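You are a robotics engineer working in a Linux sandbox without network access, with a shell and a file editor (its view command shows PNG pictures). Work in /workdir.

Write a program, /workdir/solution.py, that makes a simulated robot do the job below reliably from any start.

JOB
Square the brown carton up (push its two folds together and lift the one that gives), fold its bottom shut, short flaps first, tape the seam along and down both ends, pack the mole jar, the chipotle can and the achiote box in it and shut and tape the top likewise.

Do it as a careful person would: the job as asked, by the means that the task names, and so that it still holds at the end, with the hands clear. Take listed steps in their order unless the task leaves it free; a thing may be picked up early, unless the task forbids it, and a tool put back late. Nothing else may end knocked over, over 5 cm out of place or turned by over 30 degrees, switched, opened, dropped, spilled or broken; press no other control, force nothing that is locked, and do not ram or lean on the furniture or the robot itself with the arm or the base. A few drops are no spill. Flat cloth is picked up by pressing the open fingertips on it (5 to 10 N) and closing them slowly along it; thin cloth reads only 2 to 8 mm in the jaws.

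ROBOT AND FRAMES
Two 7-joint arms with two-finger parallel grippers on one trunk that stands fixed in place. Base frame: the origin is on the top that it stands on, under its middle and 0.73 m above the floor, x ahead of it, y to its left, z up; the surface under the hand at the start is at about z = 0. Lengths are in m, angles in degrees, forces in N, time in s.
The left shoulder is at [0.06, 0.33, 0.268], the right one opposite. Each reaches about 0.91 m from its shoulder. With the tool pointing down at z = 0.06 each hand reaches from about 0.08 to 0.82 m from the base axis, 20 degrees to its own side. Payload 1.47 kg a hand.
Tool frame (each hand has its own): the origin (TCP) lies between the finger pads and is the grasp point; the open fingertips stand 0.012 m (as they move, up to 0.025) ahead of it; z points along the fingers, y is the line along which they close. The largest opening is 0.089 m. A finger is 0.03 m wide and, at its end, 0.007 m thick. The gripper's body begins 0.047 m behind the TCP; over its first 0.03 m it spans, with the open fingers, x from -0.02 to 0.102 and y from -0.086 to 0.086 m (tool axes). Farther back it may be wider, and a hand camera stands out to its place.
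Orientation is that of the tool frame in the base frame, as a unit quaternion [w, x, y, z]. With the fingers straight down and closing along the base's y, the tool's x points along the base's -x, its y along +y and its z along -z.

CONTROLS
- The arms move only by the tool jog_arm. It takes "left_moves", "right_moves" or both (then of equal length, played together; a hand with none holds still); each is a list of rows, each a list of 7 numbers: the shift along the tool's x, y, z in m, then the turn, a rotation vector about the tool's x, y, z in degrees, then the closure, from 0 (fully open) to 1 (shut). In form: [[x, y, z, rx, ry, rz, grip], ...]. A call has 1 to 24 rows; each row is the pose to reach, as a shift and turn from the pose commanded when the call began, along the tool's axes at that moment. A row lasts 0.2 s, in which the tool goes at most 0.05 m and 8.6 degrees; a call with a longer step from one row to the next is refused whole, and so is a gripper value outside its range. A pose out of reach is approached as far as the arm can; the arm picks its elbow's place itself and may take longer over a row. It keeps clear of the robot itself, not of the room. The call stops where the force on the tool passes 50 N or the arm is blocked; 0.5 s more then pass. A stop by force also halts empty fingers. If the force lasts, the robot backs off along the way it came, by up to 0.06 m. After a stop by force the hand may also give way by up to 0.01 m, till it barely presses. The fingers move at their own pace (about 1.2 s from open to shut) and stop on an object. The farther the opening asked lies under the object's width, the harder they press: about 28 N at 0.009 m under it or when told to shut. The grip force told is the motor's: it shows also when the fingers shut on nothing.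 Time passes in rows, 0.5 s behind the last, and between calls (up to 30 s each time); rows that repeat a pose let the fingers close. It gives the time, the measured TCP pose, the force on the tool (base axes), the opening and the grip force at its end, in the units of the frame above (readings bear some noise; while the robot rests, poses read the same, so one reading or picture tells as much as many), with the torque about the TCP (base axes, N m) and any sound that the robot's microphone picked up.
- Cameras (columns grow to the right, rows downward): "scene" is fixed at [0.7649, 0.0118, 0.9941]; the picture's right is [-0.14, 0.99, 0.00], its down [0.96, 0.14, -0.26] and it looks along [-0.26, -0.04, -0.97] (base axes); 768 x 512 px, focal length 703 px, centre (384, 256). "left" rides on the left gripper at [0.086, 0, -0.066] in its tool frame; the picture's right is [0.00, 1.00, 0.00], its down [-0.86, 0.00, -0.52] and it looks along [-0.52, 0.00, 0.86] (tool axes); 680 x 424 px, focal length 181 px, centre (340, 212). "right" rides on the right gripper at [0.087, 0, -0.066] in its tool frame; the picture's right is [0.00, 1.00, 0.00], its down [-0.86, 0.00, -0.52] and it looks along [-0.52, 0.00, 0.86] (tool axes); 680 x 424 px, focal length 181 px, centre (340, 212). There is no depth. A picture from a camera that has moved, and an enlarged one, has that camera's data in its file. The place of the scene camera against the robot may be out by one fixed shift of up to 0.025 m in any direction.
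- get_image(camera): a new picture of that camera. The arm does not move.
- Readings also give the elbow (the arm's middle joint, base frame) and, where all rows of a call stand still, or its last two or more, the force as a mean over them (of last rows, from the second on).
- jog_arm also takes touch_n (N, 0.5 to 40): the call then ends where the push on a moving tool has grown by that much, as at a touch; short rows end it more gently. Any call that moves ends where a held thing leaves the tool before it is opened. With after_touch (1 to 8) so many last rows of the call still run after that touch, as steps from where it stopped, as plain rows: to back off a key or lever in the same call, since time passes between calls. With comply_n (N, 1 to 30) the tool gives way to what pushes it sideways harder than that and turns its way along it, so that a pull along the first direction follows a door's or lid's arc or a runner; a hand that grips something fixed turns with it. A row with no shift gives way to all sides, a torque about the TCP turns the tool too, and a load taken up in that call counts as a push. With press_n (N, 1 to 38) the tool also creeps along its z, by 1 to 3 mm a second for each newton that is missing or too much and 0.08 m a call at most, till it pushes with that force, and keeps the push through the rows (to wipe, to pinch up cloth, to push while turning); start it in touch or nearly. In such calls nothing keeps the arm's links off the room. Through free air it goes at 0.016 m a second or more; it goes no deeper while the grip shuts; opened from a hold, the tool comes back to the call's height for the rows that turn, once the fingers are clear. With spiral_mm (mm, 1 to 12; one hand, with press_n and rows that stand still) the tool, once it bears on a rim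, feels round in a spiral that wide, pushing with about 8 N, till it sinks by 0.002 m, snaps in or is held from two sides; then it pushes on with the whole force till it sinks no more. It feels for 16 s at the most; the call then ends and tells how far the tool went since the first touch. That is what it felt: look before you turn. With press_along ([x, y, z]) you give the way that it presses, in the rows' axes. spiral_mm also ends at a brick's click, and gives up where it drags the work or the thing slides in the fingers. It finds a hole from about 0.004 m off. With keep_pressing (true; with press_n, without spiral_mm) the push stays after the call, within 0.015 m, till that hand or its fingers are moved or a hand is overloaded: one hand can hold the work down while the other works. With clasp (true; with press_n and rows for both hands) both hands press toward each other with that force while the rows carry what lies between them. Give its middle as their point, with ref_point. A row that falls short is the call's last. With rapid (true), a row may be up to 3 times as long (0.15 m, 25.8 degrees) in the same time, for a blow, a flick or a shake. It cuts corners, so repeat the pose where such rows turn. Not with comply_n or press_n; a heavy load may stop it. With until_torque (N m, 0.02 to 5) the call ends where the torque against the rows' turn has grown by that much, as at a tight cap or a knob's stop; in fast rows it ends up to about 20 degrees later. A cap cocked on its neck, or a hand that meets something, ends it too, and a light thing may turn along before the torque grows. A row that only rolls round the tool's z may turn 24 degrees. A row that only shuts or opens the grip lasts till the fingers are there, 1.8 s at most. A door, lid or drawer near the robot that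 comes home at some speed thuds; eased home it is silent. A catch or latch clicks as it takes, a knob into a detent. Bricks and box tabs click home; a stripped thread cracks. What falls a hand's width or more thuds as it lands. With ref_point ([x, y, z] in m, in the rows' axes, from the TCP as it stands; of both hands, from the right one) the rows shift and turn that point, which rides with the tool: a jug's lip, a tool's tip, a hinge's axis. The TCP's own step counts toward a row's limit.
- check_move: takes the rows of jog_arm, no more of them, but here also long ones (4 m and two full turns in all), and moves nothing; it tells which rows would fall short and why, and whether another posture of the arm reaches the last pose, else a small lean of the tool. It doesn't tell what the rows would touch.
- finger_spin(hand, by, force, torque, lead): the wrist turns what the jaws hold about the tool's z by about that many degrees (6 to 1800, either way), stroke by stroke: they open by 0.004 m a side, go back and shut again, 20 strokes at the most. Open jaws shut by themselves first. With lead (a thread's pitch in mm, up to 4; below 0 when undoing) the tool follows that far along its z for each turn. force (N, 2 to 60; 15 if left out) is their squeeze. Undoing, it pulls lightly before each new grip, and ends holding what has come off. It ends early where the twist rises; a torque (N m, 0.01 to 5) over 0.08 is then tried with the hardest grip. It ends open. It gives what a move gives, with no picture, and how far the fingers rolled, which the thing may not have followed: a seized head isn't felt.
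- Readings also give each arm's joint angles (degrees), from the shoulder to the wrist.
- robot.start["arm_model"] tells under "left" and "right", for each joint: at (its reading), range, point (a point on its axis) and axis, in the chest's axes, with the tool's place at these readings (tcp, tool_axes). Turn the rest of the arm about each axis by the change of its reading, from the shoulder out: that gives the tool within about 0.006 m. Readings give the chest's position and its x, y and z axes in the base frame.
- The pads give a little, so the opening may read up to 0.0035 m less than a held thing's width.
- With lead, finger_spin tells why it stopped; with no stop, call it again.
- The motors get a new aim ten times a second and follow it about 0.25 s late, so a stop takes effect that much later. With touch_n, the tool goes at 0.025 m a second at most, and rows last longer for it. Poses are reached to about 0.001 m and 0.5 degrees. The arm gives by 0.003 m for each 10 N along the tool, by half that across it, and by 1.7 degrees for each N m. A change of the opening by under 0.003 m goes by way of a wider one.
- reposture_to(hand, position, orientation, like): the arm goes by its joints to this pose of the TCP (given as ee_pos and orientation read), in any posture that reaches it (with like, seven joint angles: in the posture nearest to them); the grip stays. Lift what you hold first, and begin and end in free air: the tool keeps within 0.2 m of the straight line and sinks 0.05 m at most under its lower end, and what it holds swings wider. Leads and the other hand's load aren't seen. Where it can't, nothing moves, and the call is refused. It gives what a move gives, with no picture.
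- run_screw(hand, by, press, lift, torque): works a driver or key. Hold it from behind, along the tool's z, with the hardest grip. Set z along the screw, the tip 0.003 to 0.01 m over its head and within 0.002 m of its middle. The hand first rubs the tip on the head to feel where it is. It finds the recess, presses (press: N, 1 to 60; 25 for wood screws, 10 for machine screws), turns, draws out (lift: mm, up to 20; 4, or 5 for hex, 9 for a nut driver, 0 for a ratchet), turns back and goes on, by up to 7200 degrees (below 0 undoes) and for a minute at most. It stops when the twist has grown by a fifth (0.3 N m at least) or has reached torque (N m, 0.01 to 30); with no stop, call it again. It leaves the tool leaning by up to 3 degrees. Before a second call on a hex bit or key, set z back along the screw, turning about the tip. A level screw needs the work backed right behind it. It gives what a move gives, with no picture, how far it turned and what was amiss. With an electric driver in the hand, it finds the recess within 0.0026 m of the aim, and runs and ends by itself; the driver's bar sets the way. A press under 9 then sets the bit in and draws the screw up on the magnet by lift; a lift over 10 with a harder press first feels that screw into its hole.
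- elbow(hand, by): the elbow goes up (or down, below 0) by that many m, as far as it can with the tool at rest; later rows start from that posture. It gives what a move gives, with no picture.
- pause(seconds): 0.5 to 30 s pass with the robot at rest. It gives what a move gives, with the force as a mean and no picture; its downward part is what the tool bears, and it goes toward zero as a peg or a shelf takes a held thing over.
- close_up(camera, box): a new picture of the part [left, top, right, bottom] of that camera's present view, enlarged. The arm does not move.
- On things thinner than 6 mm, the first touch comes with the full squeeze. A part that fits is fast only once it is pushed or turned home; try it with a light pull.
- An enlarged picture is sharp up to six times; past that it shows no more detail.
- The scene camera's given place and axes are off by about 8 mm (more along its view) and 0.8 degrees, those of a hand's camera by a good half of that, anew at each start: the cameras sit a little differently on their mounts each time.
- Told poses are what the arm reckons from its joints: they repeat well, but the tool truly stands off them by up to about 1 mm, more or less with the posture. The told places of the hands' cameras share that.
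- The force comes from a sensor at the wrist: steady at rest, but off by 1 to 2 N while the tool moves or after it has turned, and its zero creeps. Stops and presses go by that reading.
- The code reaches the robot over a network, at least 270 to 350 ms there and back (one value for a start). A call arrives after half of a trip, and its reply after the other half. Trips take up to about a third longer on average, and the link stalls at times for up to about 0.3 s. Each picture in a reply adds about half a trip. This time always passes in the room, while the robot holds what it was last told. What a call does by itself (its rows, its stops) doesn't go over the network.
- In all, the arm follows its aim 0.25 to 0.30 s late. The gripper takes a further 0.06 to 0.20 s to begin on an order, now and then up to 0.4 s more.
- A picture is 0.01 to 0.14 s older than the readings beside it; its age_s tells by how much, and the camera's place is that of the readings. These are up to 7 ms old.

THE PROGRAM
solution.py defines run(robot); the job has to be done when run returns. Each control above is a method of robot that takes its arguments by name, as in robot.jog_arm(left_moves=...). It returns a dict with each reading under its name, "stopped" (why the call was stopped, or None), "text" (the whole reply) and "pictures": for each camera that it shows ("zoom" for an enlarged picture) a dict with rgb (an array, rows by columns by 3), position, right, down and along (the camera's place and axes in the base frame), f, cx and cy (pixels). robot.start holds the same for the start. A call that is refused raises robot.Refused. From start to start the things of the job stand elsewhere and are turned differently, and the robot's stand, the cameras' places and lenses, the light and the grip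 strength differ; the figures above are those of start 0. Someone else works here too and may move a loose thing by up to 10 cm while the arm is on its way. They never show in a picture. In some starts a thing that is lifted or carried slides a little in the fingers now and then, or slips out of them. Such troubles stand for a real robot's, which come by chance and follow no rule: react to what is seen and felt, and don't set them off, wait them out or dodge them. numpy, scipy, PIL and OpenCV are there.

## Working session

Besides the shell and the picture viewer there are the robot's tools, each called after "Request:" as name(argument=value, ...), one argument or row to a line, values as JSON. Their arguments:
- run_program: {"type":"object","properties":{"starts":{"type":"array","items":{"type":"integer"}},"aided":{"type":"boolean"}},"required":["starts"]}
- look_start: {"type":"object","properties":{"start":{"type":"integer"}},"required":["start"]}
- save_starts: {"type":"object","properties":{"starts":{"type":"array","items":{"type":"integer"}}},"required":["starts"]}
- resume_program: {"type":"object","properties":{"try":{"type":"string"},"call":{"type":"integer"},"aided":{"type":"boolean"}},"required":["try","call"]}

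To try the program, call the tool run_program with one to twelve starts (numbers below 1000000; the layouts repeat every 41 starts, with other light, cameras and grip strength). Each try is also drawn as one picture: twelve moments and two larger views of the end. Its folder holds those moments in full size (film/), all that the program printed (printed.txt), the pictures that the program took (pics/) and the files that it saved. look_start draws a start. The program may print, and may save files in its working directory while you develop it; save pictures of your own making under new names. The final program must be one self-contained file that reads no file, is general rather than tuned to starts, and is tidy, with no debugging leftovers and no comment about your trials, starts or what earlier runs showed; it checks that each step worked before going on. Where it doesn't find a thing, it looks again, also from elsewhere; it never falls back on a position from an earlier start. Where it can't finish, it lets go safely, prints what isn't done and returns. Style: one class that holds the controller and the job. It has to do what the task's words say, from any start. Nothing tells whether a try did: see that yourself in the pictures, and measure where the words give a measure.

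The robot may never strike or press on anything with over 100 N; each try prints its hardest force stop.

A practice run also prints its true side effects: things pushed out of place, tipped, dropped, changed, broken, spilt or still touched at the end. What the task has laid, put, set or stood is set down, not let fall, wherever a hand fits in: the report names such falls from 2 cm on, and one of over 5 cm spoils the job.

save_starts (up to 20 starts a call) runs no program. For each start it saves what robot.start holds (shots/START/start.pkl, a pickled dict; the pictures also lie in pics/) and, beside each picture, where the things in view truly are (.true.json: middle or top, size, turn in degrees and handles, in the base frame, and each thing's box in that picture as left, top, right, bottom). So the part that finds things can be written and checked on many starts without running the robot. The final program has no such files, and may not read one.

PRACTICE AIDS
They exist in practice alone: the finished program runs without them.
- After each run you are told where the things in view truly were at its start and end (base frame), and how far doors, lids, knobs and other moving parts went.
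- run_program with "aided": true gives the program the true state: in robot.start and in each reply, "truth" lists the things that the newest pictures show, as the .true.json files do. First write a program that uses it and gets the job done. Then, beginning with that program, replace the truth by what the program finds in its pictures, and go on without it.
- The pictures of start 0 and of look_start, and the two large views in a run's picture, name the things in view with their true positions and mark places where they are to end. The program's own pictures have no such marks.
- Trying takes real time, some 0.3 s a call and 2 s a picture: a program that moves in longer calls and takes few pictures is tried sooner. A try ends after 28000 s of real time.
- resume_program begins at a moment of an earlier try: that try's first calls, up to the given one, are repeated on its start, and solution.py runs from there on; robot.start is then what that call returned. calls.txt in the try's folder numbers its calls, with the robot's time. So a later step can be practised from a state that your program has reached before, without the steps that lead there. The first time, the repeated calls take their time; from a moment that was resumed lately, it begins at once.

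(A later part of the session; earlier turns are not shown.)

View /tmp/m.png

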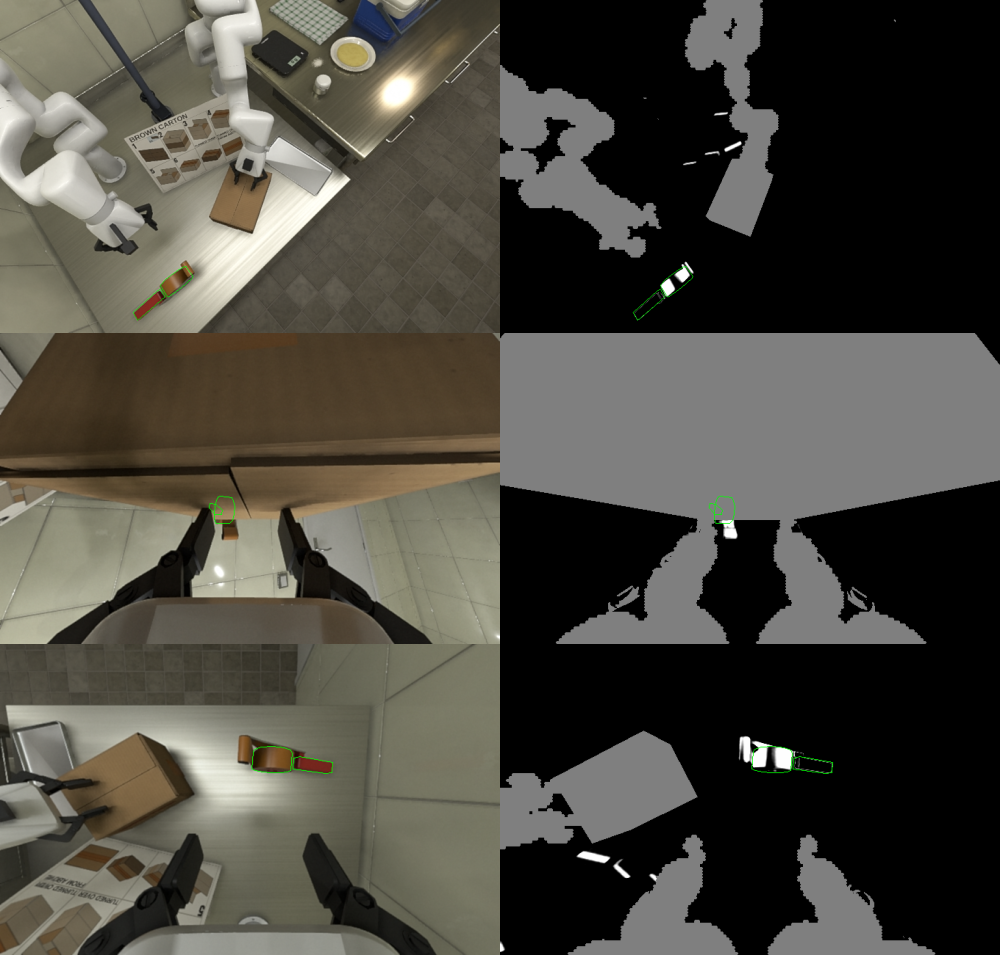

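```bash
cd /workdir && python3 - <<'E'
import sys; sys.path.insert(0,'dev')
from ed import *
cut('b_sight','''    **{lie: [(as_it_lies(HANDLE''','''    "mole jar": [(drum''','''    **{lie: [(as_it_lies(HANDLE, lie), "some red", 1), *((as_it_lies(part, lie), "tape", 0.6) for part in parts)]
       for lie, parts in (("upside down", [ROLLS_OF_GUN[0][:, 1:6] - 0.01 * Y]), ("on its roll", ROLLS_OF_GUN), ("on its roller", ROLLS_OF_GUN))},
'''.replace('ROLLS_OF_GUN','REELS'))
cut('b_sight','''    "tape": lambda''','''    "dark": lambda''','''    "tape": lambda r, y, l: np.minimum((r + y - 0.25) / 0.15, (r - 0.02) / 0.06).clip(-0.3),
''')
sub('b_sight','''HANDLE, ROLL = slab(0.128, 0.022, 0.013, 0.045, (0.002, 0, 0)), drum(0.053, 0.005, 0.053, HUB)
''','''HANDLE = slab(0.128, 0.022, 0.013, 0.045, (0.002, 0, 0))
REELS = drum(0.053, 0.005, 0.053, HUB), drum(0.013, 0.005, 0.053, (0.233, -0.034, 0))  # the tape roll and the roller
''')
cut('d_find','''        found, least = []''','''        self.note(name, pose)
        return True''','''        found = []
        for form in {"carton": [self.form], "tape gun": LIES}.get(name, [name]):
            pose = search(views, SHAPES[form], *ranges)
            self.report(name, pose, quality(views, SHAPES[form], pose))  # DEV
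            if quality(views, SHAPES[form], pose) > LEAST_QUALITY.get(name, 0.15):
                found.append((likeness(views, SHAPES[form], pose[None])[0], form, pose))
                if form == name:
                    break
        if not found:
            return False
        _, form, pose = max(found)
        if name == "tape gun":
            self.lie = form
''')
E
cat > dev/lietest.py <<'E'
import sys; sys.path.insert(0,'/workdir/dev')
from relook import *
ns,d=dry.make(27)
for run in sys.argv[1:]:
  for n in sorted(int(f.split('_')[-1][:-4]) for f in glob.glob(f'/workdir/runs/{run}/look*')):
    views,d.pose,d.form,T,pics=getlook(ns,run,n); g=T.get('red tape gun')
    if not g: continue
    p=ns['vec'](*g['handles'][0][:2],g['yaw']); d.hide(views,'carton'); ok=d.spy_near(views,'tape gun',.12,p)
    print(n,g['tilt'],g['handles'][0][2],ok and (d.lie,np.round((d.pose['tape gun']-p)*(1e3,1e3,1)).tolist()))
E
python3 dev/lietest.py 052_start16 051_start16
```

```text
546 175 0.019 ('upside down', [0.0, -3.0, -2.0])
550 175 0.019 ('upside down', [-1.0, -3.0, -1.0])
563 176 0.021 ('upside down', [-10.0, -3.0, -1.0])
576 0 0.029 ('tape gun', [2.0, -2.0, 1.0])
581 0 0.029 ('tape gun', [0.0, 1.0, -0.0])
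601 93 0.244 False
604 93 0.244 False
613 90 0.032 ('on its roll', [3.0, -2.0, -1.0])
617 90 0.032 ('on its roller', [-1.0, 2.0, -0.0])
626 90 0.032 ('on its roll', [3.0, -2.0, -0.0])
630 90 0.032 ('on its roll', [3.0, -2.0, 0.0])
639 0 0.029 ('tape gun', [3.0, -4.0, 0.0])
644 0 0.029 ('tape gun', [-1.0, -0.0, -1.0])
668 90 0.032 ('on its roll', [2.0, -3.0, -0.0])
672 90 0.032 ('on its roll', [-1.0, -1.0, 0.0])
681 90 0.032 ('on its roll', [3.0, -5.0, -0.0])
685 90 0.032 ('on its roll', [-1.0, -1.0, 0.0])
694 90 0.032 ('on its roll', [3.0, -2.0, -1.0])
698 90 0.032 ('on its roll', [-2.0, -1.0, 0.0])
546 175 0.019 ('upside down', [0.0, -3.0, -2.0])
550 175 0.019 ('upside down', [-1.0, -3.0, -0.0])
563 176 0.021 ('upside down', [-5.0, -3.0, -1.0])
568 176 0.021 False
573 176 0.021 ('upside down', [-2.0, -4.0, -0.0])
578 176 0.021 False
583 176 0.021 ('upside down', [-2.0, -4.0, -0.0])
588 176 0.021 ('upside down', [-2.0, -4.0, -0.0])
```

```bash
cd /workdir && python3 - <<'E'
import sys; sys.path.insert(0,'dev')
from ed import *
sub('b_sight',''', "on its roll": (-90, 20.6, 0.032), "on its roller": (90, 6.7, 0.018)}''',''', "on edge": (-90, 20.6, 0.032)}''',
'''("on its roll", REELS), ("on its roller", REELS))},''','''("on edge", REELS))},''')
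sub('d_find','''LEAST_QUALITY.get(name, 0.15)''','''LEAST_QUALITY.get(name if name == "carton" else form, 0.15)''')
sub('e_job','''            side = vec(0, np.sign(LIES[self.lie][0]), 0)
            return [{"right": poke(placed(vec(0.129, 0, z) + y * side, pose), X, 0)} for y, z in ((-0.07, 0.17), (-0.06, 0.085), (0.03, 0.085))]
''','''            return [{"right": poke(placed(vec(HUB[0], y, z), pose), X, lean)} for y, z in ((0.07, 0.17), (0.06, 0.085), (-0.03, 0.085))]
''','''def push(pose, _):''','''def push(pose, lean):''','''push, cameras=("scene", "right"))''','''push, (0, -20), ("scene", "right"))''',
'''fallen on an edge''','''fallen on edge''')
E
cat > dev/exp_drop.py <<'E'
def gun(s):
    for cam in ('scene','right','left'):
        for t in s.robot.get_image(camera=cam).get('truth',[]):
            if 'gun' in t['name']: return t
def tell(s,tag):
    g=gun(s); p,R=s.measured('right')
    if not g: return say(tag,'unseen')
    say(tag,s.robot.n,'tilt',g['tilt'],'yaw',g['yaw'],'h',g['handles'][0]); print(tag,g['tilt'],g['yaw'],g['handles'][0])
    return g
def run(robot):
    s=Dev(robot,STATE); s.step=STATE[1]
    wall=-END-ROLLER_RADIUS; W=[(wall-.03,.04),(wall-.011,-.03),(wall,.026),(-.1,.08),(wall-.08,.06)]
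    for k in ORDER:
        for s.failures in (1,2,3):
            if s.attempt('take',s.take_gun): break
            s.attempt('back off',s.back_off)
        else: return tell(s,'lost')
        w=W[k]; s.go('right',s.roller_at(wall-.03,w[1]),s.roller_at(*w))
        del s.held['right']; s.note('tape gun',s.pose['tape gun']); s.grip('right',.6); s.call('pause',seconds=1); s.shift('right',-.05*s.aim['right'][1][:,2]); s.call('pause',seconds=2)
        g=tell(s,'drop %.2f %.2f:'%w)
        if g and g['centre'][2]<0: break
E
(echo "STATE=('047_start12',6); ORDER=[1,4,0,1,2,3,0,4,2]"; cat dev/exp_drop.py) > exp.py; python3 build.py exp.py; grep "== 6" runs/047_start12/out.txt
```

```text
== 6 tape the first half of the bottom seam call 129 t=252
```

Request:
resume_program(
  try="047_start12",
  call=129,
  aided=true,
)

```text
start 12: the program ran to its end; ended at 364 s after 75 calls; force stops 0; side effects: tape gun on the floor; pantry box back bottom is still touched; pantry box front bottom is still touched; picture: runs/053_start12/film.png
truly, at the start (base frame, m): mole jar middle [0.586, 0.229, 0.038], turned -76.0 degrees; brown carton inside top [0.685, -0.178, 0.089], turned 76.0 degrees; chipotle can middle [0.491, 0.223, 0.027], turned -94.0 degrees; achiote box middle [0.397, 0.217, 0.019], turned -82.0 degrees; carton leaflet middle [0.271, -0.177, 0.133], turned 89.0 degrees; aluminum tray middle [0.491, 0.223, 0.007], turned -86.0 degrees; brown carton left top flap middle [0.545, -0.178, 0.009], turned to 0.0 degrees (shut 90.0, open 0.0); brown carton front top flap middle [0.55, -0.143, 0.002], turned to 0.0 degrees (shut 90.0, open 0.0); brown carton left wall middle [0.633, -0.201, 0.009], turned to 2.0 degrees (shut 90.0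, open 0.0); dial middle [0.46, 0.56, 0.218], turned to 0.0 degrees (shut 0.0, open 355.0); brown carton right top flap middle [0.605, 0.054, 0.005], turned to -0.0 degrees (shut 90.0, open 0.0); kitchen timer middle [0.46, 0.56, 0.187], turned 80.0 degrees; brown carton back top flap middle [0.592, 0.021, 0.012], turned to 0.0 degrees (shut 90.0, open 0.0); red tape gun middle [0.619, -0.48, 0.029], turned 159.0 degrees; brown carton left bottom flap middle [0.72, -0.223, 0.009], turned to 0.0 degrees (shut 90.0, open 0.0); brown carton front bottom flap middle [0.732, -0.19, 0.002], turned to 0.0 degrees (shut 90.0, open 0.0)
truly, at the end (base frame, m): brown carton middle [0.626, -0.017, 0.136], turned 122.0 degrees; mole jar middle [0.586, 0.229, 0.038], turned -76.0 degrees; brown carton inside top [0.552, -0.063, 0.181], turned 122.0 degrees; chipotle can middle [0.491, 0.223, 0.027], turned -94.0 degrees; achiote box middle [0.397, 0.217, 0.019], turned -82.0 degrees; brown carton right bottom flap middle [0.507, 0.005, 0.183], turned to 90.0 degrees (shut 90.0, open 0.0); brown carton front bottom flap middle [0.589, -0.04, 0.188], turned to 88.3 degrees (shut 90.0, open 0.0); brown carton back bottom flap middle [0.512, -0.081, 0.187], turned to 90.3 degrees (shut 90.0, open 0.0); brown carton right wall middle [0.486, 0.043, 0.136], turned to 87.8 degrees (shut 90.0, open 0.0); brown carton back wall middle [0.476, -0.104, 0.136], turned to 92.2 degrees (shut 90.0, open 0.0); brown carton left bottom flap middle [0.594, -0.126, 0.182], turned to 92.0 degrees (shut 90.0, open 0.0); brown carton right top flap middle [0.486, 0.043, 0.047], turned to -0.0 degrees (shut 90.0, open 0.0); brown carton left wall middle [0.616, -0.164, 0.136], turned to 87.8 degrees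 (shut 90.0, open 0.0); brown carton front top flap middle [0.625, -0.017, 0.043], turned to 0.6 degrees (shut 90.0, open 0.0); brown carton back top flap middle [0.476, -0.104, 0.043], turned to 0.2 degrees (shut 90.0, open 0.0); brown carton left top flap middle [0.615, -0.163, 0.047], turned to 0.9 degrees (shut 90.0, open 0.0)
truly, parts that move: brown carton left top flap turns from 90 (shut) to 0 (open) degrees: 0 at the start, 0 to 0.9 on the way, 0.9 at the end; brown carton front top flap turns from 90 (shut) to 0 (open) degrees: 0 at the start, -0.1 to 0.8 on the way, 0.6 at the end; brown carton left wall turns from 90 (shut) to 0 (open) degrees: 2 at the start, 2 to 135.1 on the way, 87.8 at the end; dial turns from 0 (shut) to 355 (open) degrees: 0 at the start, 0 to 0 on the way, 0 at the end; brown carton right top flap turns from 90 (shut) to 0 (open) degrees: -0 at the start, -0 to -0 on the way, -0 at the end; brown carton back top flap turns from 90 (shut) to 0 (open) degrees: 0 at the start, 0 to 1 on the way, 0.2 at the end; brown carton left bottom flap turns from 90 (shut) to 0 (open) degrees: 0 at the start, 0 to 151 on the way, 92 at the end; brown carton front bottom flap turns from 90 (shut) to 0 (open) degrees: 0 at the start, 0 to 88.3 on the way, 88.3 at the end
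drop -0.15 -0.03: unseen
[6] call 181: the tape gun is not to be seen as it should be (right_the_gun>find)
[6] call 191: the tape gun is not to be seen as it should be (right_the_gun>find)
[6] call 201: the tape gun is not to be seen as it should be (right_the_gun>find)
lost unseen
```

```bash
cd /workdir && python3 - <<'E'
import sys; sys.path.insert(0,'dev')
from ed import *
cut('f_pack','''    def pack(self, name):''','''            if norm(off) < 0.009:''','''    def stow(self, name):
        self.set_for(PACKING, *((partial(self.stow_way, other), [None]) for other in GOODS if other in self.pose))
        self.pick(name)
        steps = self.approach("carton", partial(self.stow_way, name))[0]
        if not self.move(steps[1:], step=0.008, turn=3, touch_n=4):
            self.show("blocked")  # DEV
            raise Trouble(f"the {name} does not go in")
        if self.shift("left", -0.036 * UP, step=0.002, touch_n=4):
            raise Trouble(f"the {name} does not reach the bottom")
        self.leave_berth(name)

    def pack(self, name):
        """Puts a thing in the carton, unless it has fallen into it, and sees that it stands in its berth."""
        if name in self.pose and (not self.failures or self.attempt(f"find the {name} on the table", partial(self.find, name))):
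            self.stow(name)
        else:
            self.reach(self.stow_way(name, self.pose["carton"], play=0.03)[:1])
        for _ in range(4):
            off = self.seen_inside(name)
            self.things.pop(name, None)
            self.pose.pop(name, None)
''')
sub('f_pack','''heading(out)), 0.045, 0.015))''','''heading(out)), 0.09 if self.failures else 0.045, 0.015))''')
E
./go.sh 0 99
```

```text
(no output)
```

Request:
run_program(
  starts=[19,20,21,22,23,24],
  aided=true,
)

```text
start 19: the program ran to its end; ended at 1234 s after 668 calls; force stops 0; side effects: none; picture: runs/054_start19/film.png
truly, at the start (base frame, m): mole jar middle [0.538, 0.161, 0.038], turned -164.0 degrees; brown carton inside top [0.524, -0.249, 0.089], turned 79.0 degrees; chipotle can middle [0.528, 0.255, 0.027], turned 178.0 degrees; achiote box middle [0.518, 0.35, 0.019], turned -170.0 degrees; brown carton left top flap middle [0.386, -0.258, 0.009], turned to 0.0 degrees (shut 90.0, open 0.0); brown carton front top flap middle [0.388, -0.223, 0.002], turned to 0.0 degrees (shut 90.0, open 0.0); brown carton left wall middle [0.474, -0.275, 0.009], turned to 2.0 degrees (shut 90.0, open 0.0); brown carton left bottom flap middle [0.562, -0.292, 0.009], turned to 0.0 degrees (shut 90.0, open 0.0); brown carton back top flap middle [0.42, -0.056, 0.012], turned to 0.0 degrees (shut 90.0, open 0.0); brown carton front bottom flap middle [0.573, -0.258, 0.002], turned to 0.0 degrees (shut 90.0, open 0.0); carton leaflet middle [0.196, -0.056, 0.133], turned 91.0 degrees; brown carton back wall middle [0.513, -0.074, 0.012], turned to 178.0 degrees (shut 90.0, open 0.0); brown carton right top flap middle [0.431, -0.022, 0.005], turned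 to -0.0 degrees (shut 90.0, open 0.0); brown carton right wall middle [0.519, -0.039, 0.005], turned to 2.0 degrees (shut 90.0, open 0.0); brown carton back bottom flap middle [0.605, -0.091, 0.012], turned to 0.0 degrees (shut 90.0, open 0.0); red tape gun middle [0.505, -0.492, 0.029], turned 177.0 degrees
truly, at the end (base frame, m): brown carton middle [0.446, -0.172, 0.052], turned 125.0 degrees; brown carton left top flap middle [0.56, -0.186, 0.099], turned to 90.0 degrees (shut 90.0, open 0.0); brown carton front top flap middle [0.482, -0.148, 0.103], turned to 90.2 degrees (shut 90.0, open 0.0); brown carton left wall middle [0.585, -0.221, 0.052], turned to 88.2 degrees (shut 90.0, open 0.0); brown carton right top flap middle [0.472, -0.055, 0.098], turned to 91.8 degrees (shut 90.0, open 0.0); brown carton back top flap middle [0.55, -0.094, 0.103], turned to 90.2 degrees (shut 90.0, open 0.0); brown carton right wall middle [0.447, -0.021, 0.052], turned to 88.2 degrees (shut 90.0, open 0.0); aluminum tray middle [0.528, 0.255, 0.007], turned -174.0 degrees; red tape gun middle [0.508, -0.499, 0.029], turned 178.0 degrees; brown carton back wall middle [0.586, -0.069, 0.052], turned to 91.8 degrees (shut 90.0, open 0.0); dial middle [0.36, 0.56, 0.218], turned to 0.0 degrees (shut 0.0, open 355.0); carton leaflet middle [0.196, -0.056, 0.133], turned 91.0 degrees; kitchen timer middle [0.36, 0.56, 0.187], turned 80.0 degrees
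truly, parts that move: brown carton left top flap turns from 90 (shut) to 0 (open) degrees: 0 at the start, 0 to 148.3 on the way, 90 at the end; brown carton front top flap turns from 90 (shut) to 0 (open) degrees: 0 at the start, -0.1 to 90.2 on the way, 90.2 at the end; brown carton left wall turns from 90 (shut) to 0 (open) degrees: 2 at the start, 2 to 135.1 on the way, 88.2 at the end; brown carton left bottom flap turns from 90 (shut) to 0 (open) degrees: 0 at the start, 0 to 150.5 on the way, 89.7 at the end; brown carton back top flap turns from 90 (shut) to 0 (open) degrees: 0 at the start, -0.9 to 90.3 on the way, 90.2 at the end; brown carton front bottom flap turns from 90 (shut) to 0 (open) degrees: 0 at the start, 0 to 90.2 on the way, 90 at the end; brown carton back wall turns from 90 (shut) to 0 (open) degrees: 178 at the start, 45 to 178 on the way, 91.8 at the end; brown carton right top flap turns from 90 (shut) to 0 (open) degrees: -0 at the start, -0 to 150.7 on the way, 91.8 at the end
last step 20

start 20: the program ran to its end; ended at 1202 s after 674 calls; force stops 0; side effects: none; picture: runs/054_start20/film.png
truly, at the start (base frame, m): mole jar middle [0.35, 0.309, 0.038], turned 108.0 degrees; brown carton inside top [0.588, -0.063, 0.089], turned 86.0 degrees; chipotle can middle [0.444, 0.322, 0.027], turned 90.0 degrees; achiote box middle [0.538, 0.335, 0.019], turned 102.0 degrees; carton leaflet middle [0.206, -0.039, 0.133], turned 80.0 degrees; brown carton left top flap middle [0.452, -0.089, 0.009], turned to 0.0 degrees (shut 90.0, open 0.0); brown carton front top flap middle [0.45, -0.054, 0.002], turned to 0.0 degrees (shut 90.0, open 0.0); aluminum tray middle [0.444, 0.322, 0.007], turned 98.0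 degrees; brown carton left wall middle [0.542, -0.095, 0.009], turned to 2.0 degrees (shut 90.0, open 0.0); brown carton back top flap middle [0.461, 0.116, 0.012], turned to 0.0 degrees (shut 90.0, open 0.0); brown carton back wall middle [0.555, 0.11, 0.012], turned to 178.0 degrees (shut 90.0, open 0.0); brown carton left bottom flap middle [0.631, -0.101, 0.009], turned to 0.0 degrees (shut 90.0, open 0.0); brown carton front bottom flap middle [0.638, -0.066, 0.002], turned to 0.0 degrees (shut 90.0, open 0.0); dial middle [0.36, 0.66, 0.218], turned to 0.0 degrees (shut 0.0, open 355.0)
truly, at the end (base frame, m): brown carton middle [0.474, -0.026, 0.052], turned 122.0 degrees; brown carton right top flap middle [0.506, 0.089, 0.099], turned to 90.7 degrees (shut 90.0, open 0.0); brown carton back top flap middle [0.582, 0.047, 0.103], turned to 90.0 degrees (shut 90.0, open 0.0); brown carton front top flap middle [0.51, -0.004, 0.103], turned to 90.0 degrees (shut 90.0, open 0.0); brown carton right wall middle [0.482, 0.125, 0.052], turned to 88.2 degrees (shut 90.0, open 0.0); red tape gun middle [0.508, -0.393, 0.029], turned 165.0 degrees; brown carton back wall middle [0.618, 0.07, 0.052], turned to 91.8 degrees (shut 90.0, open 0.0); brown carton left top flap middle [0.587, -0.046, 0.099], turned to 89.8 degrees (shut 90.0, open 0.0); aluminum tray middle [0.444, 0.322, 0.007], turned 98.0 degrees; brown carton left wall middle [0.611, -0.082, 0.052], turned to 88.2 degrees (shut 90.0, open 0.0); carton leaflet middle [0.206, -0.039, 0.133], turned 80.0 degrees
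truly, parts that move: brown carton left top flap turns from 90 (shut) to 0 (open) degrees: 0 at the start, 0 to 147.9 on the way, 89.8 at the end; brown carton front top flap turns from 90 (shut) to 0 (open) degrees: 0 at the start, -0.9 to 90.1 on the way, 90 at the end; brown carton left wall turns from 90 (shut) to 0 (open) degrees: 2 at the start, 2 to 135.1 on the way, 88.2 at the end; brown carton back top flap turns from 90 (shut) to 0 (open) degrees: 0 at the start, -1.1 to 90.3 on the way, 90 at the end; brown carton back wall turns from 90 (shut) to 0 (open) degrees: 178 at the start, 45 to 178 on the way, 91.8 at the end; brown carton left bottom flap turns from 90 (shut) to 0 (open) degrees: 0 at the start, 0 to 149.5 on the way, 89.7 at the end; brown carton front bottom flap turns from 90 (shut) to 0 (open) degrees: 0 at the start, 0 to 90.1 on the way, 90 at the end; dial turns from 0 (shut) to 355 (open) degrees: 0 at the start, 0 to 0 on the way, 0 at the end
[10] call 326: there is no free way for the right arm (carry>approach>reach>route>route>route>route)
[10] call 326: there is no free way for the right arm (carry>approach>reach>route>route>route>route)
last step 20

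start 21: the program ran to its end; ended at 1250 s after 687 calls; force stops 0; side effects: none; picture: runs/054_start21/film.png
truly, at the start (base frame, m): mole jar middle [0.699, 0.362, 0.038], turned -59.0 degrees; brown carton inside top [0.664, -0.146, 0.089], turned 93.0 degrees; chipotle can middle [0.61, 0.328, 0.027], turned -77.0 degrees; achiote box middle [0.522, 0.293, 0.019], turned -65.0 degrees; dial middle [0.46, 0.66, 0.218], turned to 0.0 degrees (shut 0.0, open 355.0); kitchen scale tare button middle [0.282, 0.731, 0.189], slid to -0.0 (shut 0.0, open 0.002); kitchen timer middle [0.46, 0.66, 0.187], turned 80.0 degrees; kitchen scale middle [0.2, 0.67, 0.179], turned 94.0 degrees; carton leaflet middle [0.273, -0.032, 0.133], turned 74.0 degrees; white plate middle [0.435, 0.9, 0.18], turned 90.0 degrees; brown carton front top flap middle [0.526, -0.153, 0.002], turned to 0.0 degrees (shut 90.0, open 0.0); brown carton left top flap middle [0.532, -0.188, 0.009], turned to 0.0 degrees (shut 90.0, open 0.0); brown carton back top flap middle [0.517, 0.016, 0.012], turned to 0.0 degrees (shut 90.0, open 0.0); brown carton right top flap middle [0.519, 0.052, 0.005], turned to -0.0 degrees (shut 90.0, open 0.0); brown carton left wall middle [0.622, -0.183, 0.009], turned to 2.0 degrees (shut 90.0, open 0.0); brown carton back wall middle [0.61, 0.022, 0.012], turned to 178.0 degrees (shut 90.0, open 0.0)
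truly, at the end (base frame, m): brown carton middle [0.511, -0.046, 0.052], turned 119.0 degrees; brown carton right top flap middle [0.55, 0.067, 0.098], turned to 91.6 degrees (shut 90.0, open 0.0); brown carton right wall middle [0.528, 0.104, 0.052], turned to 88.3 degrees (shut 90.0, open 0.0); brown carton back top flap middle [0.623, 0.02, 0.103], turned to 90.0 degrees (shut 90.0, open 0.0); brown carton front top flap middle [0.549, -0.026, 0.103], turned to 90.2 degrees (shut 90.0, open 0.0); red tape gun middle [0.623, -0.379, 0.029], turned -174.0 degrees; brown carton back wall middle [0.661, 0.041, 0.052], turned to 91.7 degrees (shut 90.0, open 0.0); brown carton left top flap middle [0.623, -0.072, 0.099], turned to 90.1 degrees (shut 90.0, open 0.0); brown carton left wall middle [0.645, -0.11, 0.052], turned to 88.3 degrees (shut 90.0, open 0.0); aluminum tray middle [0.61, 0.328, 0.007], turned -69.0 degrees; carton leaflet middle [0.273, -0.032, 0.133], turned 74.0 degrees
truly, parts that move: dial turns from 0 (shut) to 355 (open) degrees: 0 at the start, 0 to 0 on the way, 0 at the end; kitchen scale tare button slides from 0 (shut) to 2 (open) mm: -0 at the start, -0 to -0 on the way, -0 at the end; brown carton front top flap turns from 90 (shut) to 0 (open) degrees: 0 at the start, -0.2 to 90.2 on the way, 90.2 at the end; brown carton left top flap turns from 90 (shut) to 0 (open) degrees: 0 at the start, 0 to 148.1 on the way, 90.1 at the end; brown carton back top flap turns from 90 (shut) to 0 (open) degrees: 0 at the start, -1.3 to 90.3 on the way, 90 at the end; brown carton right top flap turns from 90 (shut) to 0 (open) degrees: -0 at the start, -0 to 150.5 on the way, 91.6 at the end; brown carton left wall turns from 90 (shut) to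 0 (open) degrees: 2 at the start, 2 to 135.1 on the way, 88.3 at the end; brown carton back wall turns from 90 (shut) to 0 (open) degrees: 178 at the start, 45 to 178 on the way, 91.7 at the end
last step 20

start 22: the program ran to its end; ended at 1196 s after 662 calls; force stops 0; side effects: none; picture: runs/054_start22/film.png
truly, at the start (base frame, m): mole jar middle [0.328, 0.205, 0.038], turned 136.0 degrees; brown carton inside top [0.598, -0.222, 0.089], turned 85.0 degrees; chipotle can middle [0.405, 0.261, 0.027], turned 118.0 degrees; achiote box middle [0.482, 0.317, 0.019], turned 130.0 degrees; brown carton left top flap middle [0.461, -0.246, 0.009], turned to 0.0 degrees (shut 90.0, open 0.0); carton leaflet middle [0.22, -0.125, 0.133], turned 90.0 degrees; brown carton front top flap middle [0.46, -0.211, 0.002], turned to 0.0 degrees (shut 90.0, open 0.0); brown carton left wall middle [0.55, -0.254, 0.009], turned to 2.0 degrees (shut 90.0, open 0.0); red tape gun middle [0.511, -0.465, 0.029], turned -180.0 degrees; brown carton back top flap middle [0.473, -0.042, 0.012], turned to 0.0 degrees (shut 90.0, open 0.0); aluminum tray middle [0.405, 0.261, 0.007], turned 126.0 degrees; brown carton left bottom flap middle [0.64, -0.261, 0.009], turned to 0.0 degrees (shut 90.0, open 0.0); brown carton back wall middle [0.567, -0.049, 0.012], turned to 178.0 degrees (shut 90.0, open 0.0); brown carton front bottom flap middle [0.647, -0.226, 0.002], turned to 0.0 degrees (shut 90.0, open 0.0); brown carton back bottom flap middle [0.66, -0.057, 0.012], turned to 0.0 degrees (shut 90.0, open 0.0); dial middle [0.36, 0.56, 0.218], turned to 0.0 degrees (shut 0.0, open 355.0)
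truly, at the end (base frame, m): brown carton middle [0.49, -0.043, 0.052], turned 116.0 degrees; brown carton right top flap middle [0.534, 0.069, 0.099], turned to 89.9 degrees (shut 90.0, open 0.0); brown carton right wall middle [0.514, 0.107, 0.052], turned to 87.8 degrees (shut 90.0, open 0.0); brown carton back top flap middle [0.605, 0.019, 0.103], turned to 90.0 degrees (shut 90.0, open 0.0); brown carton front top flap middle [0.529, -0.024, 0.103], turned to 90.2 degrees (shut 90.0, open 0.0); brown carton back wall middle [0.643, 0.038, 0.052], turned to 92.2 degrees (shut 90.0, open 0.0); red tape gun middle [0.509, -0.474, 0.029], turned -178.0 degrees; brown carton left top flap middle [0.599, -0.074, 0.098], turned to 91.5 degrees (shut 90.0, open 0.0); aluminum tray middle [0.405, 0.261, 0.007], turned 126.0 degrees; brown carton left wall middle [0.62, -0.112, 0.052], turned to 87.8 degrees (shut 90.0, open 0.0); carton leaflet middle [0.22, -0.125, 0.133], turned 90.0 degrees
truly, parts that move: brown carton left top flap turns from 90 (shut) to 0 (open) degrees: 0 at the start, 0 to 150.1 on the way, 91.5 at the end; brown carton front top flap turns from 90 (shut) to 0 (open) degrees: 0 at the start, 0 to 90.3 on the way, 90.2 at the end; brown carton left wall turns from 90 (shut) to 0 (open) degrees: 2 at the start, 2 to 135.1 on the way, 87.8 at the end; brown carton back top flap turns from 90 (shut) to 0 (open) degrees: 0 at the start, -1.5 to 90.3 on the way, 90 at the end; brown carton left bottom flap turns from 90 (shut) to 0 (open) degrees: 0 at the start, 0 to 149.4 on the way, 89.7 at the end; brown carton back wall turns from 90 (shut) to 0 (open) degrees: 178 at the start, 45 to 178 on the way, 92.2 at the end; brown carton front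 bottom flap turns from 90 (shut) to 0 (open) degrees: 0 at the start, 0 to 90.1 on the way, 90 at the end; brown carton back bottom flap turns from 90 (shut) to 0 (open) degrees: 0 at the start, 0 to 90.3 on the way, 90 at the end
last step 20

start 23: the program ran to its end; ended at 1297 s after 681 calls; force stops 0; side effects: none; picture: runs/054_start23/film.png
truly, at the start (base frame, m): mole jar middle [0.639, 0.325, 0.038], turned -73.0 degrees; brown carton inside top [0.671, -0.23, 0.089], turned 75.0 degrees; chipotle can middle [0.545, 0.313, 0.027], turned -91.0 degrees; achiote box middle [0.451, 0.301, 0.019], turned -79.0 degrees; carton leaflet middle [0.317, -0.145, 0.133], turned 76.0 degrees; aluminum tray middle [0.545, 0.313, 0.007], turned -83.0 degrees; dial middle [0.46, 0.56, 0.218], turned to 0.0 degrees (shut 0.0, open 355.0); kitchen timer middle [0.46, 0.56, 0.187], turned 80.0 degrees; brown carton left top flap middle [0.532, -0.228, 0.009], turned to 0.0 degrees (shut 90.0, open 0.0); brown carton front top flap middle [0.538, -0.194, 0.002], turned to 0.0 degrees (shut 90.0, open 0.0); brown carton back top flap middle [0.583, -0.03, 0.012], turned to 0.0 degrees (shut 90.0, open 0.0); brown carton left wall middle [0.619, -0.252, 0.009], turned to 2.0 degrees (shut 90.0, open 0.0)
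truly, at the end (base frame, m): brown carton middle [0.547, -0.055, 0.052], turned 117.0 degrees; brown carton right top flap middle [0.588, 0.058, 0.098], turned to 91.7 degrees (shut 90.0, open 0.0); brown carton right wall middle [0.567, 0.096, 0.052], turned to 87.8 degrees (shut 90.0, open 0.0); brown carton back top flap middle [0.66, 0.01, 0.103], turned to 89.9 degrees (shut 90.0, open 0.0); brown carton front top flap middle [0.585, -0.035, 0.103], turned to 90.1 degrees (shut 90.0, open 0.0); brown carton back wall middle [0.699, 0.029, 0.052], turned to 92.2 degrees (shut 90.0, open 0.0); brown carton left top flap middle [0.657, -0.084, 0.099], turned to 89.8 degrees (shut 90.0, open 0.0); red tape gun middle [0.627, -0.487, 0.029], turned 179.0 degrees; brown carton left wall middle [0.678, -0.121, 0.052], turned to 87.8 degrees (shut 90.0, open 0.0); aluminum tray middle [0.545, 0.313, 0.007], turned -83.0 degrees; carton leaflet middle [0.317, -0.145, 0.133], turned 76.0 degrees; dial middle [0.46, 0.56, 0.218], turned to 0.0 degrees (shut 0.0, open 355.0); kitchen timer middle [0.46, 0.56, 0.187], turned 80.0 degrees
truly, parts that move: dial turns from 0 (shut) to 355 (open) degrees: 0 at the start, 0 to 0 on the way, 0 at the end; brown carton left top flap turns from 90 (shut) to 0 (open) degrees: 0 at the start, 0 to 147.4 on the way, 89.8 at the end; brown carton front top flap turns from 90 (shut) to 0 (open) degrees: 0 at the start, 0 to 90.1 on the way, 90.1 at the end; brown carton back top flap turns from 90 (shut) to 0 (open) degrees: 0 at the start, -1.5 to 90.3 on the way, 89.9 at the end; brown carton left wall turns from 90 (shut) to 0 (open) degrees: 2 at the start, 2 to 135 on the way, 87.8 at the end; brown carton left bottom flap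 turns from 90 (shut) to 0 (open) degrees: 0 at the start, 0 to 148.4 on the way, 89.7 at the end; brown carton back wall turns from 90 (shut) to 0 (open) degrees: 178 at the start, 45 to 178 on the way, 92.2 at the end; brown carton front bottom flap turns from 90 (shut) to 0 (open) degrees: 0 at the start, 0 to 90 on the way, 90 at the end
last step 20

start 24: the program ran to its end; ended at 1221 s after 674 calls; force stops 0; side effects: none; picture: runs/054_start24/film.png
truly, at the start (base frame, m): mole jar middle [0.575, 0.198, 0.038], turned -100.0 degrees; brown carton inside top [0.622, -0.215, 0.089], turned 85.0 degrees; chipotle can middle [0.486, 0.231, 0.027], turned -118.0 degrees; achiote box middle [0.397, 0.264, 0.019], turned -106.0 degrees; carton leaflet middle [0.242, -0.208, 0.133], turned 90.0 degrees; brown carton back top flap middle [0.5, -0.033, 0.012], turned to 0.0 degrees (shut 90.0, open 0.0); brown carton left top flap middle [0.484, -0.238, 0.009], turned to 0.0 degrees (shut 90.0, open 0.0); aluminum tray middle [0.486, 0.231, 0.007], turned -110.0 degrees; brown carton front top flap middle [0.484, -0.202, 0.002], turned to 0.0 degrees (shut 90.0, open 0.0); brown carton back wall middle [0.593, -0.042, 0.012], turned to 178.0 degrees (shut 90.0, open 0.0); brown carton left wall middle [0.574, -0.246, 0.009], turned to 2.0 degrees (shut 90.0, open 0.0); red tape gun middle [0.542, -0.442, 0.029], turned 175.0 degrees
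truly, at the end (base frame, m): brown carton middle [0.515, -0.13, 0.052], turned 116.0 degrees; brown carton right top flap middle [0.559, -0.018, 0.098], turned to 92.1 degrees (shut 90.0, open 0.0); brown carton left top flap middle [0.625, -0.161, 0.099], turned to 90.7 degrees (shut 90.0, open 0.0); brown carton front top flap middle [0.554, -0.111, 0.103], turned to 90.3 degrees (shut 90.0, open 0.0); brown carton right wall middle [0.539, 0.02, 0.052], turned to 88.0 degrees (shut 90.0, open 0.0); red tape gun middle [0.54, -0.45, 0.029], turned 177.0 degrees; aluminum tray middle [0.486, 0.231, 0.007], turned -110.0 degrees; brown carton left wall middle [0.646, -0.199, 0.052], turned to 88.0 degrees (shut 90.0, open 0.0); brown carton back top flap middle [0.63, -0.068, 0.103], turned to 90.2 degrees (shut 90.0, open 0.0); carton leaflet middle [0.242, -0.208, 0.133], turned 90.0 degrees; brown carton back wall middle [0.669, -0.049, 0.052], turned to 92.0 degrees (shut 90.0, open 0.0)
truly, parts that move: brown carton back top flap turns from 90 (shut) to 0 (open) degrees: 0 at the start, -1.9 to 90.3 on the way, 90.2 at the end; brown carton left top flap turns from 90 (shut) to 0 (open) degrees: 0 at the start, 0 to 149.3 on the way, 90.7 at the end; brown carton front top flap turns from 90 (shut) to 0 (open) degrees: 0 at the start, 0 to 90.3 on the way, 90.3 at the end; brown carton back wall turns from 90 (shut) to 0 (open) degrees: 178 at the start, 45 to 178 on the way, 92 at the end; brown carton left wall turns from 90 (shut) to 0 (open) degrees: 2 at the start, 2 to 135.1 on the way, 88 at the end; brown carton left bottom flap turns from 90 (shut) to 0 (open) degrees: 0 at the start, 0 to 150 on the way, 89.7 at the end; brown carton front bottom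 flap turns from 90 (shut) to 0 (open) degrees: 0 at the start, 0 to 90.2 on the way, 90 at the end; brown carton back bottom flap turns from 90 (shut) to 0 (open) degrees: 0 at the start, 0 to 90.3 on the way, 90 at the end
last step 20
```

```bash
cd /workdir; grep -A12 "== 10" runs/054_start20/out.txt | cut -c1-170; grep -h "^tape" runs/054*/out.txt | awk '{gsub(/[][]/,""); m=999; for(i=2;i<=NF;i++) if($i<m) m=$i; printf m" "}'; echo; grep -h "^handle" runs/054*/out.txt | tr '\n' ' ' | sed 's/handle//g'; echo; grep "^reach\|^place\|^astray\|^refused\|^drag" runs/054*/out.txt | cut -c10-130; python3 dev/inhand.py runs/054* | sed 's/slide \(jar\|can\)[^;]*;\?//g' | cut -c1-250; cat dev/why.py
```

```text
== 10 stand it upright call 326 t=555
route [ 25.  41. -38.  90.  66.  94.  60.] [-115.  -22.  110.  138.  103.   72.  -12.] [0.033 0.03 ] 82 94
Trying to stand it upright: there is no free way for the right arm.
TROUBLE 326 carry>approach>reach>route>route>route>route
route [ 25.  41. -38.  90.  66.  94.  60.] [-109.  -31.  103.  139.  106.   80.  -10.] [0.033 0.03 ] 104 89
Trying to stand it upright: there is no free way for the right arm.
TROUBLE 326 carry>approach>reach>route>route>route>route
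 see carton 0.550 -0.002 -84 q0.86 err -40 -5 0.0
clasp [(10, 20), (20, 20)] 10.0
  carried 8.5 88.1 Bb=90 Fb=90 Lb=90 Lt=2 Rb=90 Rt=8 F [-1.   9.8  0.2] [ 0.5 -7.1  0. ]
 see carton 0.547 -0.002 -85 q0.86 err -2 0 -0.6
== 11 pack the mole jar call 348 t=602
 see jar 0.351 0.307 61 q0.65 err 1 -2 0.0
43 43 40 38 44 48 45 44 47 46 43 41 45 45 43 43 44 44 40 42 44 44 44 46 
 -0.7  -0.8  -0.6  -0.7  -1.8  -1.7  -1.8  -2.0  -1.4  -1.4  -1.2  -1.4  -1.7  -1.6  -1.4  -1.2  -1.3  -1.4  -1.5  -1.3  -0.1  0.1  0.3  0.4 
start19/out.txt:drag [ 0.  0. -8.] 0.010863221873577182
start20/out.txt:drag [ 0.02  -0.015  0.   ] 0.014200175283057045
start20/out.txt:reach 0.36 right leaflet gap 0.055 ball 2 slack 62 haste 5 [37. 27. -3. 92.  1. 62. 37.]
start21/out.txt:drag [0.02  0.015 0.   ] 0.013753526507450091
start23/out.txt:reach 0.4 left leaflet gap 0.103 ball 17 slack 13 haste 23 [ 24.   4.   2. 132. -21.  21. 162.]
start23/out.txt:reach 0.36 left leaflet gap 0.023 ball 14 slack 16 haste 18 [ 18.  57. -10.  46.  28.  79.  50.]
start24/out.txt:astray left [0.002 0.006 0.003] [ 16.2   6.7   2.  124.1  61.8  33.8  84.8] 
runs/054_start19 18 holds:         moved box call 453 by [0.062 0.003 0.002] hand 0.16 off; moved jar call 466 by [0.062 0.034 0.   ] hand 0.27 off; moved can call 466 by [ 0.078 -0.023  0.   ] hand 0.28 off
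runs/054_start20 15 holds:     
runs/054_start21 15 holds:       moved can call 456 by [ 0.058 -0.014  0.003] hand 0.17 off; moved box call 456 by [0.049 0.01  0.002] hand 0.16 off; moved jar call 474 by [0.049 0.034 0.   ] hand 0.28 off
runs/054_start22 15 holds: slide gun call 258 +28s [-6. -0.  1.]; slide gun call 271 +55s [-3. -0.  9.]; slide gun call 273 +60s [ 2.  1. -8.]; slide box call 400 +18s [ 0. -1.  5.];       moved jar call 437 by [0.016 0.016 0.   ] hand 0.16 off; move
runs/054_start23 15 holds:       moved jar call 452 by [0.02 0.02 0.  ] hand 0.16 off; moved can call 452 by [ 0.03  -0.023  0.003] hand 0.17 off; moved box call 452 by [ 0.022 -0.002  0.002] hand 0.15 off
runs/054_start24 15 holds:      
"""why.py RUN STATE: load state, print per-thing arm gaps"""
import sys,pickle,numpy as np
sys.path.insert(0,'/workdir/dev')
import dry
def state(run,name):
    start=int(run.split('start')[1])%41
    ns,d=dry.make(start)
    import __main__
    st=pickle.load(open(f'/workdir/runs/{run}/state_{name}.pkl','rb')); rep=st.pop('_reply'); st.pop('n'); st.pop('aided')
    d.robot=dry.Mock(ns,start,rep); d.__dict__.update(st); d.reply=d.robot.start
    return ns,d
if __name__=='__main__':
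    ns,d=state(*sys.argv[1:3])
    for h in ('left','right'):
        c,r=d.standing(h); print(h,d.joints(h))
        for n,b in d.things.items():
            g=ns['gap_to_blocks'](c[:,None],r[:,None],b); print('  ',n,round(g.min(),3),g.argmin())
```

```bash
cd /workdir && python3 - <<'E'
import sys; sys.path.insert(0,'dev')
from ed import *
sub('c_motion','''        best = np.argmax(np.minimum(marks, 0.3 + 0.25 * marks) - 0.0004 * norm(q - now) + 0.6 * elbow - np.abs(q) @ AWKWARD)
''','''        far = 0.0004 * (1 + 2 * self.failures) * norm(q - now)
        best = np.argmax(np.minimum(marks, 0.3 + 0.25 * marks) - far + 0.6 * elbow - np.abs(q) @ AWKWARD - (marks < 0))
''')
E
ls shots/17/pics; python3 mont.py 3 520 shots/17/pics/*{scene,left,right}.png shots/38/pics/*{scene,left,right}.png; python3 - <<'E'
import tab,pickle
for s in (17,38):
    d=pickle.load(open(f'shots/{s}/start.pkl','rb')); print(s,d['left_ee_pos'],d['right_ee_pos'],d['chest axes'],d['pictures']['scene']['position'])
    for n,t in tab.truth(s).items():
        if 'flap' not in n: print('  ',n,t.get('centre',t.get('top')),t.get('size'),t.get('yaw'),t.get('tilt'))
E
```

```text
000_left.json
000_left.png
000_left.true.json
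000_right.json
000_right.png
000_right.true.json
000_scene.json
000_scene.png
000_scene.true.json
17 [0.0681, 0.7305, 0.3111] [0.4625, 0.0128, 0.3437] [[1.0, 0.0, 0.0], [0.0, 1.0, 0.0], [0.0, 0.0, 1.0]] [0.4951 0.5414 1.0485]
   mole jar [0.292, 0.611, 0.038] [0.054, 0.054, 0.068] -29.0 0
   brown carton inside [0.543, 0.254, 0.089] [0.228, 0.158] 156.0 None
   chipotle can [0.232, 0.537, 0.027] [0.056, 0.056, 0.046] -47.0 0
   achiote box [0.171, 0.464, 0.019] [0.085, 0.045, 0.03] -35.0 0
   dial [-0.141, 0.651, 0.218] None None None
   kitchen timer [-0.141, 0.651, 0.187] [0.062, 0.062, 0.034] 125.0 0
   carton leaflet [0.195, 0.039, 0.133] [0.42, 0.193, 0.265] 137.0 0
   red tape gun [0.701, 0.025, 0.029] [0.307, 0.125, 0.058] -130.0 0
   brown carton left wall [0.557, 0.199, 0.009] None None None
   aluminum tray [0.232, 0.537, 0.007] [0.15, 0.3, 0.014] -39.0 0
   left drawer [-0.152, 0.902, 0.024] None None None
   white plate [-0.329, 0.803, 0.18] [0.2, 0.2, 0.019] 135.0 0
38 [0.4497, 0.111, 0.2699] [0.4052, -0.223, 0.2788] [[1.0, 0.0004, 0.0], [-0.0004, 1.0, 0.0], [0.0, 0.0, 1.0]] [1.233  0.053  0.7115]
   mole jar [0.375, 0.198, 0.038] [0.054, 0.054, 0.068] 141.0 0
   brown carton inside [0.659, -0.213, 0.089] [0.228, 0.158] 81.0 None
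   chipotle can [0.447, 0.26, 0.027] [0.056, 0.056, 0.046] 123.0 0
   achiote box [0.519, 0.322, 0.019] [0.085, 0.045, 0.03] 135.0 0
   carton leaflet [0.4, -0.097, 0.083] [0.42, 0.193, 0.265] 148.0 100
   aluminum tray [0.447, 0.26, 0.007] [0.15, 0.3, 0.014] 131.0 0
   brown carton left wall [0.609, -0.241, 0.009] None None None
   brown carton back wall [0.641, -0.038, 0.012] None None None
   red tape gun [0.621, -0.495, 0.029] [0.307, 0.125, 0.058] 166.0 0
```

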